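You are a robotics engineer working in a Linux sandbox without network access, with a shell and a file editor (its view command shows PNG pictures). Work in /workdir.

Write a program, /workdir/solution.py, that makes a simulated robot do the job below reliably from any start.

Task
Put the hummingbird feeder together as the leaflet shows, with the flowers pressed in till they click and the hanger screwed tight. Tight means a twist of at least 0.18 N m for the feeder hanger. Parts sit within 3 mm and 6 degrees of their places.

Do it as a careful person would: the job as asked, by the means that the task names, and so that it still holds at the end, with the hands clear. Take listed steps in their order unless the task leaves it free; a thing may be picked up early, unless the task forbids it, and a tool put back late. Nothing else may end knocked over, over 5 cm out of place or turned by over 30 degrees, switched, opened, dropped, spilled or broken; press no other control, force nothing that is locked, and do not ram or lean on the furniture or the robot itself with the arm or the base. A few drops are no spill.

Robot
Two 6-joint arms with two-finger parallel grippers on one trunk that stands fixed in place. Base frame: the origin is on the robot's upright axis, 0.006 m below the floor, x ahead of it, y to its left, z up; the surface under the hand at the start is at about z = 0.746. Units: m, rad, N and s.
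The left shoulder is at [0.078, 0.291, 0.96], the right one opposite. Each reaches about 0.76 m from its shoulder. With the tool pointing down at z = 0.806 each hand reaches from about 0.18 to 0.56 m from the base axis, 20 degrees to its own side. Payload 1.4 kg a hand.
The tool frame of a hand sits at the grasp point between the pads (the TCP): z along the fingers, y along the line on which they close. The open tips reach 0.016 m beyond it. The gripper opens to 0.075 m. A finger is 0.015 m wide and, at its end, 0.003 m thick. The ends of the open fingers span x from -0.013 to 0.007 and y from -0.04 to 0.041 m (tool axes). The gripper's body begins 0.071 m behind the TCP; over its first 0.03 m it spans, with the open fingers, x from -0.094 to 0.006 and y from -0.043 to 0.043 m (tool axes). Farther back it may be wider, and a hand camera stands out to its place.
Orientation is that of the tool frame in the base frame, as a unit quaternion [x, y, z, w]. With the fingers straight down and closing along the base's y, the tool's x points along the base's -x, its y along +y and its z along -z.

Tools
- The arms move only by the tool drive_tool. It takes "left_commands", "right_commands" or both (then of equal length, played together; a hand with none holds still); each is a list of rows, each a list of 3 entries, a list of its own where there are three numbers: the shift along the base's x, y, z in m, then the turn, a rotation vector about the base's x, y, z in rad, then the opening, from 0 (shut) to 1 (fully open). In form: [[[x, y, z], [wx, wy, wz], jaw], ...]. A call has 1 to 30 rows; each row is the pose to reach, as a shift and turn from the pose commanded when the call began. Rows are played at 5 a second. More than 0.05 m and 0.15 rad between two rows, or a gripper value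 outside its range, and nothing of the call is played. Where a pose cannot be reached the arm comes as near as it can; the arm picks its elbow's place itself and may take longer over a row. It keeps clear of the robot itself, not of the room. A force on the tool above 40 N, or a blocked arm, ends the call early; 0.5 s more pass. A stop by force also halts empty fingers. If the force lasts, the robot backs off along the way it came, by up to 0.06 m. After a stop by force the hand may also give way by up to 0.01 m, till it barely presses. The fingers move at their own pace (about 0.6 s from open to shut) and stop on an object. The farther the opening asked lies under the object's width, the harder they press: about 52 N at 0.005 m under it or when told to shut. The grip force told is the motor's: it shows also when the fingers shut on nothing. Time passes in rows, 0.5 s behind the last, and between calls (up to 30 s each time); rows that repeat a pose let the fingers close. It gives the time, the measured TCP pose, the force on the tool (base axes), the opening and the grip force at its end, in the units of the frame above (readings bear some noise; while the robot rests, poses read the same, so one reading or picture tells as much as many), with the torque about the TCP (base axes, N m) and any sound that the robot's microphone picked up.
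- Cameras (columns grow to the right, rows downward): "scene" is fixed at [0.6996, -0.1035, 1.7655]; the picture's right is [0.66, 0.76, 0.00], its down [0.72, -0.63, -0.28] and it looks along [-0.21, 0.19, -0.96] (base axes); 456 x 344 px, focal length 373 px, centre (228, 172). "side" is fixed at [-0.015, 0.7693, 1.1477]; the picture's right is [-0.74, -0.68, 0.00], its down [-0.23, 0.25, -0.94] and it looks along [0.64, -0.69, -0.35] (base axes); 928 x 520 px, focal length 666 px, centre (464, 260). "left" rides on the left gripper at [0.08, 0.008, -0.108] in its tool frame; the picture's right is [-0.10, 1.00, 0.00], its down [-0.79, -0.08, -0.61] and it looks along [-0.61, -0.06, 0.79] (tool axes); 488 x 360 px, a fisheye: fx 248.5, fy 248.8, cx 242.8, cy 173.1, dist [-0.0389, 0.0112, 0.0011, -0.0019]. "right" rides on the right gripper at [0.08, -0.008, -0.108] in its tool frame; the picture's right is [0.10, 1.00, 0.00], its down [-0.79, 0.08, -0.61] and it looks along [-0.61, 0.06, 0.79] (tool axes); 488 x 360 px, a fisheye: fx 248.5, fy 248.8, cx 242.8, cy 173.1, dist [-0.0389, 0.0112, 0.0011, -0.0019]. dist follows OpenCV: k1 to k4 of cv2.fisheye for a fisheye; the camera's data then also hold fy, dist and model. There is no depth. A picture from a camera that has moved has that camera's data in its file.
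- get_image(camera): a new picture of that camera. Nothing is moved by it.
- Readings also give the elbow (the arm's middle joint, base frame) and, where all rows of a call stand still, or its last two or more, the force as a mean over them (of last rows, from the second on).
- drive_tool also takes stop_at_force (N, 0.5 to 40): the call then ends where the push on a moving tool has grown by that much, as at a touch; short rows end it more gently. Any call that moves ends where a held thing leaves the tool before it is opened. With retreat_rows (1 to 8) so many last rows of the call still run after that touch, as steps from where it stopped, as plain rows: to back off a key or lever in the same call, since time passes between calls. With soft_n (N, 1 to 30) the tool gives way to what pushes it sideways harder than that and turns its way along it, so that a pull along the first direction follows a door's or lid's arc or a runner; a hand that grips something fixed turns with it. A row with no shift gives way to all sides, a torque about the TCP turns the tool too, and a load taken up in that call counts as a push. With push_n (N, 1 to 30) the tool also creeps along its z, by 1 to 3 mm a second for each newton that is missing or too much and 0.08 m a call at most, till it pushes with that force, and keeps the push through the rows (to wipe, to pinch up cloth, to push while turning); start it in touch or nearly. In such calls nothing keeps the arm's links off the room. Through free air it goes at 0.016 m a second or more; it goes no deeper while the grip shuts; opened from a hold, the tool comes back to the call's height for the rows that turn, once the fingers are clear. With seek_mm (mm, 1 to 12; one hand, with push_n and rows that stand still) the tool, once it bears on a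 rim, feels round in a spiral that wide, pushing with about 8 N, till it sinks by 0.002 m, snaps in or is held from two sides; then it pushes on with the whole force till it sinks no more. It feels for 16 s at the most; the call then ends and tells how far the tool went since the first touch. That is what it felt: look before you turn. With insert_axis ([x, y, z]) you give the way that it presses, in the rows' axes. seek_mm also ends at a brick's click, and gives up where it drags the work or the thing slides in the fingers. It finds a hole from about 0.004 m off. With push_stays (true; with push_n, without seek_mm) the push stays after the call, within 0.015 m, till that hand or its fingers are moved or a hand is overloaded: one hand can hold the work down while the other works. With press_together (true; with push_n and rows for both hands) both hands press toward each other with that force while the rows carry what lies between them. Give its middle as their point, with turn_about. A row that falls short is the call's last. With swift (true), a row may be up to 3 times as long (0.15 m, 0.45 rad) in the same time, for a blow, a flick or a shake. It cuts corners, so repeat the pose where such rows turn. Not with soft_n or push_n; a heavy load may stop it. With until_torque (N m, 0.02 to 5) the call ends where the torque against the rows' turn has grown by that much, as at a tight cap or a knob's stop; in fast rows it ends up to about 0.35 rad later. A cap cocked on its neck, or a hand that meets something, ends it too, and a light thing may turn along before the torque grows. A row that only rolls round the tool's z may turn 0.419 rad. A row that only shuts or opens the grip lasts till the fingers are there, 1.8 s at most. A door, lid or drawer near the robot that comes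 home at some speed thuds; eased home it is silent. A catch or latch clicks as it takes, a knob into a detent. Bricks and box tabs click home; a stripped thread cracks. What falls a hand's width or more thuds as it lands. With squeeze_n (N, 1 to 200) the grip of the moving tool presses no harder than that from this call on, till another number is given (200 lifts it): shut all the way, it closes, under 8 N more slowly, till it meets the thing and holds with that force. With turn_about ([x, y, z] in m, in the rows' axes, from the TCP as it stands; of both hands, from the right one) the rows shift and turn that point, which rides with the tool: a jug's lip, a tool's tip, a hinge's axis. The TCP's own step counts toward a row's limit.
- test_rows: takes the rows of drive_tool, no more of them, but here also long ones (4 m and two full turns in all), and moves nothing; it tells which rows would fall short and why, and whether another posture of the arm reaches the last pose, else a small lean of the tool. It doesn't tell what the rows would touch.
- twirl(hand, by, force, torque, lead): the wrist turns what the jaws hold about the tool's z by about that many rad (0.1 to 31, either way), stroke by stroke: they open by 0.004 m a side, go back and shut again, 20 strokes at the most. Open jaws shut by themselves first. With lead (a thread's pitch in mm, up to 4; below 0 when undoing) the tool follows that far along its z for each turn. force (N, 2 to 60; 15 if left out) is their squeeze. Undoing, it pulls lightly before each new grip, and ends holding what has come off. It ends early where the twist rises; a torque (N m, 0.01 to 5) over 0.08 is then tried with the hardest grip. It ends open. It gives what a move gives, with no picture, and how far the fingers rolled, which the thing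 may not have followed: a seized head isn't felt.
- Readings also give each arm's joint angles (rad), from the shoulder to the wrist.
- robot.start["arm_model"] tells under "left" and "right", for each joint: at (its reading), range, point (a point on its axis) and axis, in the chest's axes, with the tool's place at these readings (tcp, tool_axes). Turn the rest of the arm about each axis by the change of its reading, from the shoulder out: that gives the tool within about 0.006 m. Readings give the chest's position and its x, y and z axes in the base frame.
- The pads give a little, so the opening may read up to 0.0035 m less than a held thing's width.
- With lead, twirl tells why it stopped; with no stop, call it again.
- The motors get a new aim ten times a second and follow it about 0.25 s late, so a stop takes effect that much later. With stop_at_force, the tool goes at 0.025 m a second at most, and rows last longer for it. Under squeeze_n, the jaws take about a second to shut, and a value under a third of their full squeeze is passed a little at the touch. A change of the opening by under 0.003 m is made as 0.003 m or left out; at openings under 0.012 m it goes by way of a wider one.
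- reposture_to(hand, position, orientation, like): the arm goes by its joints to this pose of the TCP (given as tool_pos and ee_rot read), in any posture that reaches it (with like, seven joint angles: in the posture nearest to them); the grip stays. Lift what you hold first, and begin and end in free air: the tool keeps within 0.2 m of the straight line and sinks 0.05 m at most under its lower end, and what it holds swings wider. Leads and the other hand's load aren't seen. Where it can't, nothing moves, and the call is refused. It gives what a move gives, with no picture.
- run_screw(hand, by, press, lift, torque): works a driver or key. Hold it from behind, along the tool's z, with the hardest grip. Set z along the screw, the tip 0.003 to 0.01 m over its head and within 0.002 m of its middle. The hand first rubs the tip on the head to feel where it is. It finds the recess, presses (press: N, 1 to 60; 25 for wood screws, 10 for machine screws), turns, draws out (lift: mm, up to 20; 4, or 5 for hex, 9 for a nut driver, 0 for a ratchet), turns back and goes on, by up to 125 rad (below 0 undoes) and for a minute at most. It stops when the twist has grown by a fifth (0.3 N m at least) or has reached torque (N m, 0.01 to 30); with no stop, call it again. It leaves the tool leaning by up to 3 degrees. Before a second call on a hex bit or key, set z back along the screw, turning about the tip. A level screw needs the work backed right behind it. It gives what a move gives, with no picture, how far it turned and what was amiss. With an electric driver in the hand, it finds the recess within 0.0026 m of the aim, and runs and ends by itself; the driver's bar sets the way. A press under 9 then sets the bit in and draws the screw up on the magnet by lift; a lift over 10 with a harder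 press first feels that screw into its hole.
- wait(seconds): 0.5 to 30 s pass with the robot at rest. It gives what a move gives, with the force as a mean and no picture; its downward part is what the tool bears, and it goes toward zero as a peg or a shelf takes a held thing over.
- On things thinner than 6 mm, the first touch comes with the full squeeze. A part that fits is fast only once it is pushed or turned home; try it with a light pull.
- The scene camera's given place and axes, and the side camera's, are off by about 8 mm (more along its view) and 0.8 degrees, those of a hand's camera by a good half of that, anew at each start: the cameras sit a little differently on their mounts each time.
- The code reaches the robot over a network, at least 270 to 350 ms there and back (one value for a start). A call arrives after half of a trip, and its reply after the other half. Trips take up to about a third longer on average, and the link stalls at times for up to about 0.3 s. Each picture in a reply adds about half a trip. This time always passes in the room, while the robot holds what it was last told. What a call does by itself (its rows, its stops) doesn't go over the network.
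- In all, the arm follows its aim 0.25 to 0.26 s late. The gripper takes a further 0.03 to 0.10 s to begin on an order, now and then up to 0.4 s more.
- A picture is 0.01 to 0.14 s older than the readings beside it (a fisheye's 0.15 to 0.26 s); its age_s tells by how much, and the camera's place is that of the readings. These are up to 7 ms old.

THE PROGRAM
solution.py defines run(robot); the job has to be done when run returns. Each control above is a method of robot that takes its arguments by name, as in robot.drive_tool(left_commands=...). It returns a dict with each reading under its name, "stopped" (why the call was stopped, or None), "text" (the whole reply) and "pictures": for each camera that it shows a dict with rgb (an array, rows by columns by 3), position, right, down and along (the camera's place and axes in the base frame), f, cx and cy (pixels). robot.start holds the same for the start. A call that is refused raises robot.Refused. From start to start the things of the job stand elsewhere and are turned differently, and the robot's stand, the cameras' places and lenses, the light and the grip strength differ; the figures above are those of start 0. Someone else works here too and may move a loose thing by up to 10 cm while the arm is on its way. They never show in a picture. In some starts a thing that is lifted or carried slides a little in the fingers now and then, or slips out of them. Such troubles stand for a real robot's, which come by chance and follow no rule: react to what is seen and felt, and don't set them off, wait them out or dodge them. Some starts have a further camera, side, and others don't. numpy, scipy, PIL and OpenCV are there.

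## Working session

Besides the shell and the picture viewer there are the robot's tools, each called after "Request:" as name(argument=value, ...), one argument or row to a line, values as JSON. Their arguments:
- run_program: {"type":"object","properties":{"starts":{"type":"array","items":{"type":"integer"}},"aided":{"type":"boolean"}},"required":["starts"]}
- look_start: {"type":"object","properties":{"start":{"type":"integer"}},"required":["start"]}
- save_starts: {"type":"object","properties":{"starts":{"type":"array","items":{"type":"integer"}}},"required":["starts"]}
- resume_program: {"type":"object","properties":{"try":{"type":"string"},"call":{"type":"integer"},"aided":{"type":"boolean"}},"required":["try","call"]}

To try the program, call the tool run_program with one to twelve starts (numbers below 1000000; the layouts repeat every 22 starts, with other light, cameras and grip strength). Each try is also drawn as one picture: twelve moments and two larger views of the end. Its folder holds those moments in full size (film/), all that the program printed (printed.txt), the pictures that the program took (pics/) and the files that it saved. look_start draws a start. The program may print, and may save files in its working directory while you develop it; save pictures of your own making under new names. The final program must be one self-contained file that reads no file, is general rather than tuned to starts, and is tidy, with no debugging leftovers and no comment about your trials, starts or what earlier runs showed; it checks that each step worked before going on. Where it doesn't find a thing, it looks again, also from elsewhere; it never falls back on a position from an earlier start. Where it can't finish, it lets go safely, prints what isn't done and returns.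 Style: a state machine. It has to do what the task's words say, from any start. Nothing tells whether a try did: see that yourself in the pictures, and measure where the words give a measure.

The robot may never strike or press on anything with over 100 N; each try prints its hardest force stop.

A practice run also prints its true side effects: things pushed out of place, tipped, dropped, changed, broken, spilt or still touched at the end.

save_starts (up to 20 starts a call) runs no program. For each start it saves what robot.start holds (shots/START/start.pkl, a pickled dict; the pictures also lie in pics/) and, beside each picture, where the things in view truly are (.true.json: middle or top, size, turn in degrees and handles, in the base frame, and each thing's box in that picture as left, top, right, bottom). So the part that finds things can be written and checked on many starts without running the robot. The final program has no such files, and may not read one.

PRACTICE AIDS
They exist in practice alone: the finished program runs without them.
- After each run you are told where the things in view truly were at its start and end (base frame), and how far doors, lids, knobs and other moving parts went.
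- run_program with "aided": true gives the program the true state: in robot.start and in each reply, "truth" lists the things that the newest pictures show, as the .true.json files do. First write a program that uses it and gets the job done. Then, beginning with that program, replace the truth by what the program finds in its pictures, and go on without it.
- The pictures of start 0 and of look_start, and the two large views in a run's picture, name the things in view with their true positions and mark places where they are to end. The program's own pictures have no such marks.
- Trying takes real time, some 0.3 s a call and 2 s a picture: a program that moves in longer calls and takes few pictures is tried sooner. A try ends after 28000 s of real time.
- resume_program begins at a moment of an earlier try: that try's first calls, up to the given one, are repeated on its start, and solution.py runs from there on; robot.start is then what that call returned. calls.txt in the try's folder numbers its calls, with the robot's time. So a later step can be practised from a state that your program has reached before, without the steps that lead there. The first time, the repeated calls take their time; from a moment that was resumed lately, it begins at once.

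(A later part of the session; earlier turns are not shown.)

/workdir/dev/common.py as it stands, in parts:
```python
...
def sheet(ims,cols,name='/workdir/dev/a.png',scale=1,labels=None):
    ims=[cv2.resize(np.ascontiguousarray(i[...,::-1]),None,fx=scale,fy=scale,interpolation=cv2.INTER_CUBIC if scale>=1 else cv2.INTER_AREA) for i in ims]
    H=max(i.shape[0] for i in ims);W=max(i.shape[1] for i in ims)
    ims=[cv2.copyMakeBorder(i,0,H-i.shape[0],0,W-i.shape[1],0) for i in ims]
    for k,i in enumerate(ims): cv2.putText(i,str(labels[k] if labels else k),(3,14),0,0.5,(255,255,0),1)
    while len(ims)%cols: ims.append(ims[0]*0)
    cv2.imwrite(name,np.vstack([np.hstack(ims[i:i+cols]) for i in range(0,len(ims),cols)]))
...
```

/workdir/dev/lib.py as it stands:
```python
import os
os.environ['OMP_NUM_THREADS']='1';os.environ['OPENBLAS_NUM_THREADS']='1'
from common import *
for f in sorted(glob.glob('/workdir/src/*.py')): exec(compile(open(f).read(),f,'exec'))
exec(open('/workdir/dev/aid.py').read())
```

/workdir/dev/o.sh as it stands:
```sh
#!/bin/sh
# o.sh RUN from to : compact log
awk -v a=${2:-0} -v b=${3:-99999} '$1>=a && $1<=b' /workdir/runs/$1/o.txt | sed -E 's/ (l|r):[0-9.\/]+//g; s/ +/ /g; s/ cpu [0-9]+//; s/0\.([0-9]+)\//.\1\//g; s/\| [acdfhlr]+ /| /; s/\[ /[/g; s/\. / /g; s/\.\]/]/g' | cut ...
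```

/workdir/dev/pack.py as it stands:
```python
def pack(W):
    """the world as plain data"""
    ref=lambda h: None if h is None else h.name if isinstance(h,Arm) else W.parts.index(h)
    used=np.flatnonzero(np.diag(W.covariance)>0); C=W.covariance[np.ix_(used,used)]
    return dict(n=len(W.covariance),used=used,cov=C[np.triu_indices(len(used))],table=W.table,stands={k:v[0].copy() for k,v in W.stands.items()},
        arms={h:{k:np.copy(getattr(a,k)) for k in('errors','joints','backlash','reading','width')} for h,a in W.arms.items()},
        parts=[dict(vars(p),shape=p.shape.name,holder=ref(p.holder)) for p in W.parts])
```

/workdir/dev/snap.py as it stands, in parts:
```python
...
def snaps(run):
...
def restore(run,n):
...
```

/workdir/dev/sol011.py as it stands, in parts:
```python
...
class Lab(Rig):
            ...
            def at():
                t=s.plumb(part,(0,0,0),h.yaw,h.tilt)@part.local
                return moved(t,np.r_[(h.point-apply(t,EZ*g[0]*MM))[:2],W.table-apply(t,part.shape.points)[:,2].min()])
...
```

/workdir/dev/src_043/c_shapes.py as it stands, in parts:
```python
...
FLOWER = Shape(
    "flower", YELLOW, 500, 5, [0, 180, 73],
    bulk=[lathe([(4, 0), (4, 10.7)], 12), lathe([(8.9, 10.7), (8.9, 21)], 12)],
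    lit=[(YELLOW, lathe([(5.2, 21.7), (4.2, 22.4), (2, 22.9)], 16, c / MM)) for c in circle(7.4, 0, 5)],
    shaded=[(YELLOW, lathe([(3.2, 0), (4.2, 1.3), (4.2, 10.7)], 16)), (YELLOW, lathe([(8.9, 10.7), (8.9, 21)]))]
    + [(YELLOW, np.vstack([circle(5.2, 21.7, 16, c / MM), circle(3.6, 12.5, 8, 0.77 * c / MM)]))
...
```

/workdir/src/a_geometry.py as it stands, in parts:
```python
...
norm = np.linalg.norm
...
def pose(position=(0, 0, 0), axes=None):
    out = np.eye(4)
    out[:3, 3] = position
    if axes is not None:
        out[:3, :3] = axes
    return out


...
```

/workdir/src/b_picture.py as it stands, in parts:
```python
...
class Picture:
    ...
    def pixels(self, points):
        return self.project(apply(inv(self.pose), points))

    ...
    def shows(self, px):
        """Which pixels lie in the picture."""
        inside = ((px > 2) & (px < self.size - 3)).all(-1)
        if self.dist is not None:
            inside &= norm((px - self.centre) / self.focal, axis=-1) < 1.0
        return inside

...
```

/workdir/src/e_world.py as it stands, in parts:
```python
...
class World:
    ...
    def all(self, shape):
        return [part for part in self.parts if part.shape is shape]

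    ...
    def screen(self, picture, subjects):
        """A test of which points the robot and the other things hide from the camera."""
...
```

```bash
cd /workdir/dev
rm -f ../runs/052_*/log.pkl; grep -n "RAKE" ../src/*.py; ./o.sh 051_start900031 0 400 | grep -E "adopt|removed|SETB" | cut -c1-90; echo; ./o.sh 051_start20006 0 600 | grep -E "adopt. fl|removed|SETB|pick fl|pinch" | cut -c1-90
cat > t49.py <<'E'
# crops of a true place in all pictures of a run
from snap import *
run=sys.argv[1]; at=np.array(eval(sys.argv[2]))/1e3; S,L=snaps(run); R=[]
for n in sorted(S):
    if len(sys.argv)>3 and not int(sys.argv[3])<=n<=int(sys.argv[4]): continue
    if L[n][1]['camera']=='scene' and n>8: continue
    J,P=restore(run,n); c=P.pixels(at); d=norm(at-P.pose[:3,3])
    if P.shows(c) and not J.world.screen(P,J.world.all(FLOWER))(at[None])[0]:
        q=.04/d*P.focal[0]; k=90/q
        R.append((d,n,cv2.warpAffine(L[n][2]['pictures'][P.name]['rgb'],np.array([[k,0,90-k*c[0]],[0,k,90-k*c[1]]]),(180,180),flags=cv2.INTER_CUBIC)))
R=sorted(sorted(R,key=lambda r:r[0])[:20],key=lambda r:r[1])
sheet([r[2] for r in R],10,labels=[f'{r[1]} {r[0]:.2f}' for r in R],name=os.environ.get('OUT','/workdir/dev/a.png'))
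E
OUT=b.png python3 t49.py 051_start900031 607,-233,743 & python3 t49.py 051_start20006 692,-177,749; wait; python3 -c "
import cv2,numpy as np
cv2.imwrite('a.png',np.vstack([cv2.imread('b.png'),cv2.imread('a.png')]))"
```

```text
../src/g_plan.py:19:RAKE_GRIP = Grip(0, 0, 2 * MM, 9.5 * MM)
../src/g_plan.py:208:        holds = self.rate([Hold(top, arm.kinematics.bearing(top), pitch * DEG, 0, RAKE_GRIP, roll * DEG, 8)
../src/i_job.py:9:    RAKE = "rake"                # draw a part nearer that is too far away to grasp
../src/i_job.py:219:        return State.RAKE if self.pick.grip is RAKE_GRIP else State.GRASP
1 adopt? leaflet 0.81 [711 65 869] 2
1 adopt? cover 0.98 [383 332 750] 0
1 adopt? dish 0.93 [476 75 776] 0
2 adopt? rack 0.76 [415 -225 740] 0
11 adopt? ant guard 0.59 [584 -166 741] 0
22 adopt? flower 0.75 [361 -409 743] 0
22 adopt? flower 0.94 [266 -194 742] 0
26 adopt? flower 0.83 [368 -99 743] 0
26 adopt? flower 0.71 [523 -295 743] 0
26 adopt? hanger 0.86 [491 -123 740] 102
54 adopt? flower 0.87 [523 -295 744] 0
91 adopt? ant guard 0.60 [586 -164 741] 0
105 adopt? ant guard 0.65 [585 -164 740] 0
154 adopt? flower 0.67 [523 -294 743] 0
273 adopt? ant guard 0.66 [585 -165 740] 0

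21 adopt? flower 0.80 [456 -383 748] 0
25 adopt? flower 0.73 [582 -359 749] 0
38 adopt? flower 0.67 [682 -278 748] 180
40 adopt? flower 0.59 [683 -277 749] 180
84 !! SETBACK set_down stopped in row 7 (right hand): the held thing left the tool; the co
129 pick flower r [453 -383 759] y-90 p20 t0 r0 g20 c0.6
161 adopt? flower 0.57 [597 -227 749] 180
161 pick flower r [578 -359 760] y0 p20 t0 r0 g20 c0.1
197 pick flower r [596 -227 749] y120 p-30 t180 r0 g20 c1.8
215 adopt? flower 0.82 [450 317 749] 180
219 removed flower [400 236 765]
222 pick flower l [448 312 749] y75 p-30 t-180 r0 g20 c1.1
241 pick flower l [380 161 749] y36 p-35 t-74 r0 g20 c1.4
281 adopt? flower 0.57 [682 -276 749] 180
281 pinch flower r [682 -276 749] y2 p40 t0 r0 g20 c1.4
283 !! SETBACK grasp the flower is not between the fingers
291 adopt? flower 0.63 [683 -277 749] 180
291 pinch flower r [682 -276 749] y-28 p40 t0 r0 g20 c1.6
308 adopt? flower 0.84 [458 -454 749] 0
311 pick flower r [458 -454 759] y-15 p20 t0 r0 g20 c0.1
396 adopt? flower 0.64 [687 -169 748] 180
399 removed flower [684 -168 760]
399 !! SETBACK approach the flower is not where it was
399 pinch flower r [684 -168 749] y12 p40 t0 r0 g20 c1.5
420 adopt? flower 0.60 [687 -169 748] 180
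423 removed flower [685 -168 760]
423 !! SETBACK approach the flower is not where it was
423 pinch flower r [685 -168 749] y12 p40 t0 r0 g20 c1.5
440 adopt? flower 0.60 [688 -169 748] 180
443 removed flower [685 -168 760]
443 !! SETBACK approach the flower is not where it was
443 pinch flower r [685 -168 749] y12 p40 t0 r0 g20 c1.5
```

View /workdir/dev/a.png

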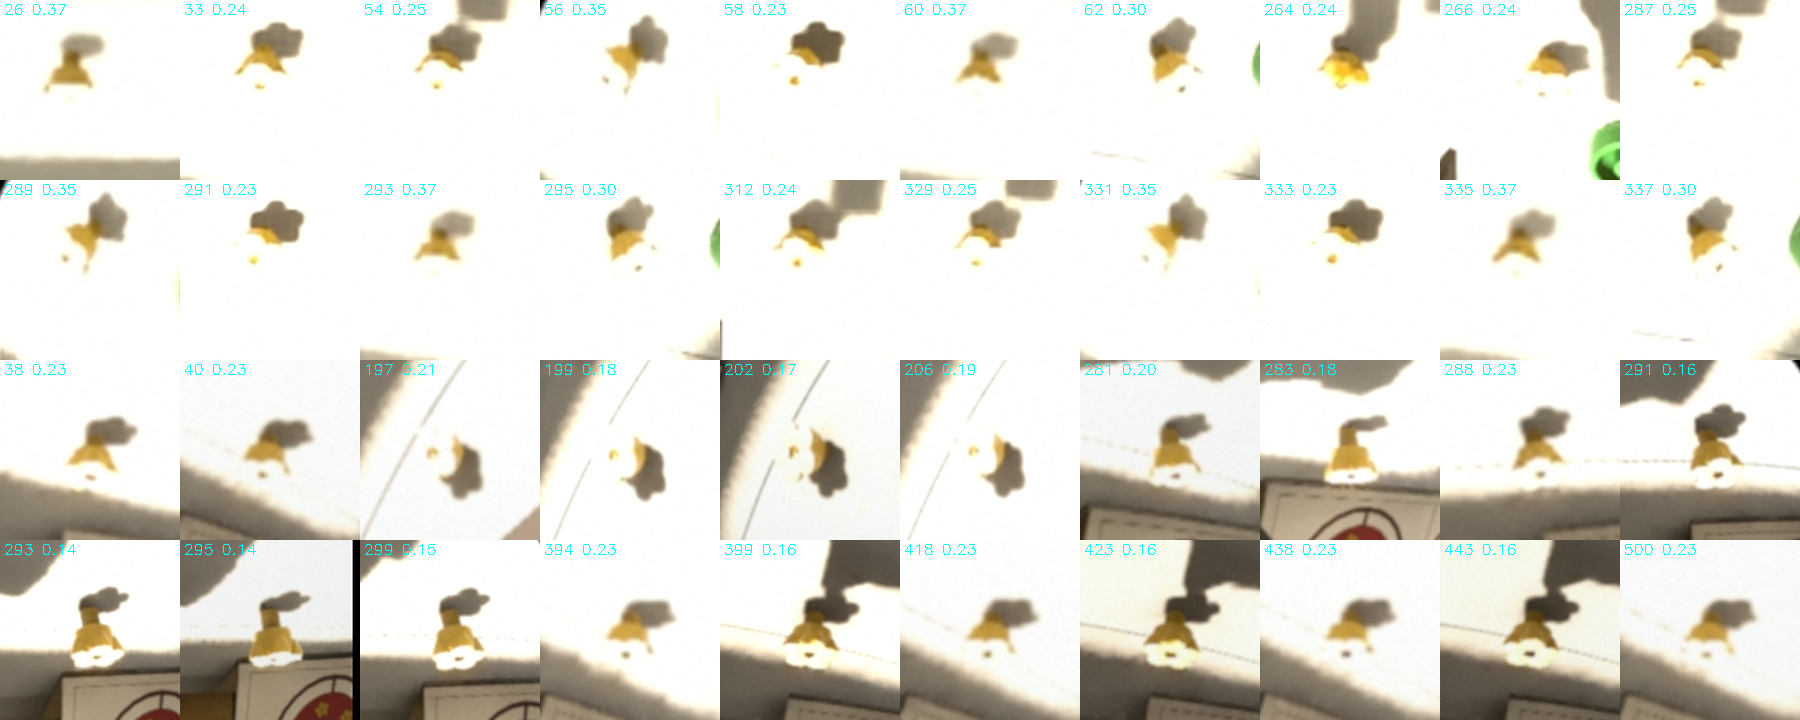

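```bash
cd /workdir && wc -l src/* && cat dev/mk.sh && grep -n "def press" -A70 src/i_job.py && grep -n "RAKE_GRIP" src/*
```

```text
   183 src/a_geometry.py
   110 src/b_picture.py
   264 src/c_shapes.py
   118 src/d_fit.py
   471 src/e_world.py
    52 src/f_relief.py
   232 src/f_scout.py
   212 src/g_plan.py
   281 src/h_rig.py
   580 src/i_job.py
  2503 total
#!/bin/sh
cd /workdir
if [ -z "$1" ]; then cat src/*.py > solution.py; else cat src/*.py dev/aid.py dev/pack.py dev/rec.py $(for f in "$@"; do echo dev/$f; done) > solution.py; fi
python3 -m py_compile solution.py && rm -rf __pycache__
418:    def press(self):
419-        world, flower = self.world, self.part
420-        holds = Planner(world, flower).holds(moved(world.pose(flower), EZ * PROUD), pitches=np.arange(15, 46, 5) * DEG)
421-        if not holds:
422-            raise Setback("no way to press the flower")
423-        hold = min(holds, key=lambda hold: hold.cost + hold.pitch - 3 * self.can_push(hold.arm, hold.tool, HARDEST)
424-                   + norm(step_to(hold.arm.tool, hold.tool) * [9, 9, 9, 1, 1, 1]))
425-        arm = self.arm = hold.arm
426-
427-        def tool(height):            # the edge of the shut fingertips over the flower's middle
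428-            top = apply(world.pose(flower), EZ * FLOWER.height) + EZ * height
429-            return pose(top, hold.tool[:3, :3]) @ pose(np.array([-6, 0, -16]) * MM)
430-
431-        self.servos[arm].opening = 0.0
432-        self.travel(arm, tool(0.022))
433-        self.settle(arm, tool(8 * MM), 1.5 * MM)
434-        self.glide(arm, tool(-1 * MM), 0.003, free=False)
435-        for push in (7, 11, 15, 20, 25, 29):
436-            self.bear_down(arm, push)
437-            flower.clicked = "snap" in " ".join(self.sounds).split("pop")[-1]
438-            if flower.clicked:
439-                break
440-        self.bear_down(arm, 0)
441-        self.sounds.clear()
442-        self.rise(arm, 0.03)
443-        self.open(arm, 60 * MM)
444-        self.jostled(3, 4)
445-        world.loosen(flower, spread_of([0.3, 0.3, 1], [1, 1, 3]))
446-        flower.presses += 1
447-        if not self.seated(flower, self.look(arm, self.dish)):
448-            return State.VERIFY
449-        if not flower.clicked and flower.presses < 2:
450-            raise Setback("the flower has not clicked")
451-        flower.done = True
452-        return State.CHOOSE
453-
454-    def screw(self):
455-        world, hanger = self.world, self.part
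456-        arm = self.arm = hanger.holder if self.holding else min(
457-            self.arms, key=lambda arm: arm.kinematics.distance(world.middle(self.dish)) - 0.1 * (arm is self.arm))
458-        bearing, seat = arm.kinematics.bearing(world.middle(self.dish)), (self.dish, EZ * SEATS[HANGER])
459-
460-        def tool(angle):
461-            proud = max(3 * MM - self.screwed / (2 * np.pi) * MM, 0)
462-            point = apply(world.pose(self.dish), seat[1] + EZ * (proud + GRIPS[HANGER].height))
463-            return Hold(point, bearing + angle * DEG, 0.0, 0.0, GRIPS[HANGER]).tool
464-
465-        def turn(start, end, push, offset=np.eye(4)):
466-            angles = np.linspace(start, end, int(abs(end - start) / 7) + 2)[1:]
467-            path = [arm.joints_for(tool(angle) @ offset) for angle in angles]
468-            self.follow(arm, path + path[-1:], push, free=False)
469-
470-        angles = [angle for angle in range(90, -91, -10) if self.can_push(arm, tool(angle), HARDEST)]
471-        if len(angles) < 3:
472-            raise Setback("no room to turn the hanger")
473-        first, last = angles[0], angles[-1]
474-        angle = 90 if self.holding else first
475-        if not self.holding:
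476-            self.servos[arm].opening = 44 * MM
477-            if norm(step_to(arm.tool, tool(angle)) * [1, 1, 1, 0.05, 0.05, 0.05]) > 0.015:
478-                self.travel(arm, moved(tool(angle), EZ * 0.08))
479-                self.look(arm, self.dish)
480-            self.settle(arm, tool(angle), 1.5 * MM)
481-            self.shut(arm)
482-            if not self.grips(HANGER):
483-                raise Setback("the fingers missed the hanger")
484-        grip = inv(arm.tool) @ world.pose(hanger)
485-        offset = pose(-apply(grip, EZ * GRIPS[HANGER].height) * [1, 0, 0])
486-        world.put_in(hanger, seat, 1.5)
487-
488-        # Once the thread has caught, a firm push keeps the dish from turning along.
src/g_plan.py:19:RAKE_GRIP = Grip(0, 0, 2 * MM, 9.5 * MM)
src/g_plan.py:208:        holds = self.rate([Hold(top, arm.kinematics.bearing(top), pitch * DEG, 0, RAKE_GRIP, roll * DEG, 8)
src/i_job.py:219:        return State.RAKE if self.pick.grip is RAKE_GRIP else State.GRASP
```

```bash
cd /workdir && cat src/b_picture.py src/d_fit.py
```

```text
# ---------------------------------------------------------------------------
# Pictures
# ---------------------------------------------------------------------------
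RED, YELLOW, GREEN, DARK, BRIGHT = range(5)


def sample(image, px):
    """Bilinear lookup of a one-channel picture at (..., 2) pixel positions."""
    h, w = image.shape
    u, v = np.clip(px[..., 0], 0, w - 1.001), np.clip(px[..., 1], 0, h - 1.001)
    i, j = v.astype(int), u.astype(int)
    a, b = v - i, u - j
    return ((1 - a) * ((1 - b) * image[i, j] + b * image[i, j + 1])
            + a * ((1 - b) * image[i + 1, j] + b * image[i + 1, j + 1]))


def grown(mask, by):
    return cv2.dilate(mask, np.ones((2 * by + 1, 2 * by + 1), np.uint8))


class Picture:
    """A white-balanced picture with its lens model, colour scores and colour masks."""

    def __init__(self, name, data):
        self.name = name
        self.focal = np.array([data["f"], data.get("fy", data["f"])])
        self.centre = np.array([data["cx"], data["cy"]])
        self.dist = np.array(data["dist"]) if data.get("model") == "fisheye" else None
        axes = np.array([data["right"], data["down"], data["along"]]).T
        self.given = pose(data["position"], Rotation.from_matrix(axes).as_matrix())
        self.pose = self.given
        rgb = cv2.GaussianBlur(np.asarray(data["rgb"], np.float32), (0, 0), 0.6)
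        self.size = np.array(rgb.shape[1::-1])
        self.rgb = rgb / self.cast(rgb)
        r, g, b = np.moveaxis(self.rgb, -1, 0)
        level, light = self.rgb.max(-1) + 12, 60 * np.log(self.rgb.mean(-1) + 60)
        self.score = [r - g, np.minimum(r, g) - b, g - r, -light, light]
        self.mask = [(r - g > 0.36 * level) & (g - b < 0.3 * (r - b)),
                     (r - b > 0.42 * level) & (g - b > 0.42 * (r - b)) & (r > 0.95 * g),
                     (g - r > 0.16 * level) & (g - b > 0.1 * level)]
        # Strong light leaves of yellow only a pale tint, and glare leaves no colour at all.
        tint = cv2.morphologyEx(g - b, cv2.MORPH_TOPHAT, np.ones((45, 45), np.uint8))
        self.mask[YELLOW] |= (g > 190) & (g > 0.96 * r) & (r - b > 12) & (tint > 22)
        self.glare = self.rgb.mean(-1) > 225

    @staticmethod
    def cast(rgb):
        """The colour of the nearly grey surfaces."""
        px = rgb[::4, ::4].reshape(-1, 3)
        px = px[(px.min(1) > 45) & (px.max(1) < 245)]
        px = px / px.mean(1, keepdims=True)
        cast = np.ones(3, np.float32)
        for spread in (0.25, 0.1, 0.05):
            near = px[np.abs(px - cast).max(1) < spread]
            if len(near) > 200:
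                cast = np.median(near, 0)
        return cast

    def distort(self, angle):
        return angle * np.polyval(np.r_[self.dist[::-1], 1], angle**2)

    def project(self, points):
        """Pixels of points given in the camera's frame."""
        xy, z = points[..., :2], points[..., 2:]
        if self.dist is None:
            return xy / np.maximum(z, 1e-3) * self.focal + self.centre
        r = np.maximum(norm(xy, axis=-1, keepdims=True), 1e-12)
        return xy / r * self.distort(np.minimum(np.arctan2(r, z), 1.5)) * self.focal + self.centre

    def rays(self, px):
        """Unit directions of pixels, in the camera's frame."""
        xy = (np.asarray(px, float) - self.centre) / self.focal
        if self.dist is None:
            return unit(np.concatenate([xy, np.ones_like(xy[..., :1])], -1))
        angle = r = norm(xy, axis=-1, keepdims=True)
        for _ in range(5):
            angle = angle + r - self.distort(angle)
        return np.concatenate([unit(xy) * np.sin(angle), np.cos(angle)], -1)

    def pixels(self, points):
        return self.project(apply(inv(self.pose), points))

    def on_level(self, px, z):
        """Where the pixels' rays meet the level plane at height z."""
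        d = self.rays(px) @ self.pose[:3, :3].T
        return self.pose[:3, 3] + d * (z - self.pose[2, 3]) / np.minimum(d[..., 2:], -1e-3)

    def shows(self, px):
        """Which pixels lie in the picture."""
        inside = ((px > 2) & (px < self.size - 3)).all(-1)
        if self.dist is not None:
            inside &= norm((px - self.centre) / self.focal, axis=-1) < 1.0
        return inside

    def edges(self, px, normals, colours, reach):
        """Offset along each outward normal to where its colour falls off, and how steeply."""
        steps = np.arange(-reach - 1, reach + 1.01, 0.5)
        lines = px[:, None] + steps[:, None] * normals[:, None]
        profile = np.zeros(lines.shape[:2])
        for colour in np.unique(colours):
            profile[colours == colour] = sample(self.score[colour], lines[colours == colour])
        fall, steps = profile[:, :-2] - profile[:, 2:], steps[1:-1]
        peaks = (fall[:, 1:-1] >= fall[:, :-2]) & (fall[:, 1:-1] >= fall[:, 2:])
        best = (fall[:, 1:-1] * peaks * (1 - 0.4 * (steps[1:-1] / reach)**2)).argmax(1)
        rows = np.arange(len(px))
        a, b, c = fall[rows, best], fall[rows, best + 1], fall[rows, best + 2]
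        offset = steps[best + 1] + 0.25 * np.clip((c - a) / np.maximum(2 * b - a - c, 1e-6), -1, 1)
        return offset, b * peaks[rows, best]


# ---------------------------------------------------------------------------
# Fitting a shape's outline to a picture
# ---------------------------------------------------------------------------
class Trace:
    """The visible outline of a shape at a pose, in a picture."""

    def __init__(self, picture, shape, at, hidden):
        eye = picture.pose[:3, 3]
        points, out, colours = shape.outline(apply(inv(at), eye), picture.focal[0])
        points, out = apply(at, points), out @ at[:3, :3].T
        px = picture.pixels(points)
        keep = picture.shows(px)
        keep[keep] = ~hidden(points[keep])
        self.share = keep.mean() if len(keep) else 0.0
        self.points, out, self.colours, self.px = points[keep], out[keep], colours[keep], px[keep]
        shift = np.stack([picture.pixels(self.points + 1e-5 * e) - self.px for e in np.eye(3)], -1) * 1e5
        tangent = np.einsum("nij,nj->ni", shift, cross(self.points - eye, out))
        self.normals = unit(tangent[:, ::-1] * [1, -1])
        lever = self.points - apply(at, shape.middle)
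        self.motion = np.concatenate([shift, cross(lever[:, None], shift)], -1)   # pixels per step

    def __len__(self):
        return len(self.px)


class Fit:
    """The step (shift, and turn about its middle) that lays a shape on its edges in a picture.

    spread is the step's covariance beforehand.  A new fit has only been searched for coarsely,
    which gives its promise.  Once it is finished, information and pull are what the edges say
    about the step, and support is the share of the visible outline that found its edge.
    """

    def __init__(self, picture, shape, at, spread, hidden):
        self.picture, self.shape, self.start, self.spread, self.hidden = picture, shape, at, spread, hidden
        self.step, self.pose = np.zeros(6), at
        self.promise, self.support, self.surprise = 0.0, 0.0, 0.0
        self.trace = Trace(picture, shape, at, hidden)
        self.share = self.trace.share
        if len(self.trace) >= 10:
            self.search()

    def finish(self):
        reach = np.sqrt((self.trace.motion @ self.spread * self.trace.motion).sum((1, 2)).max(initial=0))
        for reach in (9, 6) * int(reach > 14) + (6, 4) * int(reach > 5) + (3, 2, 2):
            if len(self.trace) >= 10:
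                self.trace = Trace(self.picture, self.shape, self.pose, self.hidden)
            if len(self.trace) < 10:
                self.support = 0.0
                break
            self.refine(reach)
        return self

    @staticmethod
    def best(fits, count):
        """Finishes so many of the most promising fits and returns the best of them."""
        chosen = sorted(fits, key=lambda fit: -fit.promise)[:count]
        return max((fit.finish() for fit in chosen), key=lambda fit: fit.merit)

    @property
    def good(self):
        return self.support > 0.48 and self.surprise < 25 and (self.share > 0.3 or len(self.trace) > 45)

    @property
    def proof(self):
        return self.support * self.trace.share

    @property
    def merit(self):
        """Support, made comparable between a flower's sides: its face has fine edges that are easily missed."""
        facing = self.shape is FLOWER and unit((self.picture.pose - self.pose)[:3, 3]) @ self.pose[:3, 2] > 0.3
        return self.support + 0.125 * facing

    def take(self, step):
        self.step = step
        self.pose = moved(turned(self.start, step[3:], apply(self.start, self.shape.middle)), step[:3])

    def search(self):
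        """Try all likely shifts across the picture."""
        trace, some = self.trace, slice(None, None, 1 + len(self.trace) // 90)
        mean = trace.motion.mean(0)
        across = mean @ self.spread @ mean.T
        span = np.minimum(3.5 * np.sqrt(np.diag(across)), 60) // 1.5
        shifts = 1.5 * np.stack(np.meshgrid(*(np.arange(-s, s + 1) for s in span)), -1).reshape(-1, 2)
        scaled = shifts @ np.linalg.inv(across)
        cost = (scaled * shifts).sum(1)
        steps = scaled[cost < 13] @ mean @ self.spread
        px = trace.px[some] + np.einsum("nij,kj->kni", trace.motion[some], steps)
        total = -0.015 * px.shape[1] * cost[cost < 13]
        for colour in np.unique(trace.colours[some]):
            mine = trace.colours[some] == colour
            image, out = self.picture.score[colour], 1.5 * trace.normals[some][mine]
            total += np.tanh((sample(image, px[:, mine] - out) - sample(image, px[:, mine] + out)) / 30).sum(1)
        self.take(steps[total.argmax()])
        self.promise = total.max() / (px.shape[1] + 10)

    def refine(self, reach):
        trace = self.trace
        offset, strength = self.picture.edges(trace.px, trace.normals, trace.colours, reach)
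        found = strength > np.maximum(2.5, 0.12 * np.percentile(strength, 75))
        rows = np.einsum("ni,nij->nj", trace.normals, trace.motion)
        offset = offset + rows @ self.step
        step, swell = self.step, 0.0                 # swell: blur moves all edges in or out alike
        for _ in range(3):
            miss = offset - rows @ step - swell
            weight = found / (1 + (miss / (0.3 * reach))**2) * min(1, 60 / len(trace)) / 0.5**2
            total, mixed = weight.sum() + 1 / 0.25**2, weight @ rows
            self.information = rows.T @ (rows * weight[:, None]) - np.outer(mixed, mixed) / total
            self.pull = rows.T @ (weight * offset) - mixed * (weight @ offset) / total
            force = np.linalg.solve(np.eye(6) + self.information @ self.spread, self.pull)
            step = self.spread @ force
            swell = weight @ (offset - rows @ step) / total
        self.take(step)
        miss, self.surprise = offset - rows @ step - swell, step @ force
        tolerance = np.hypot(0.65, 0.3 * MM * norm(rows[:, :3], axis=1))
        self.support = (found * np.exp(-0.5 * (miss / tolerance)**2)).mean()
```

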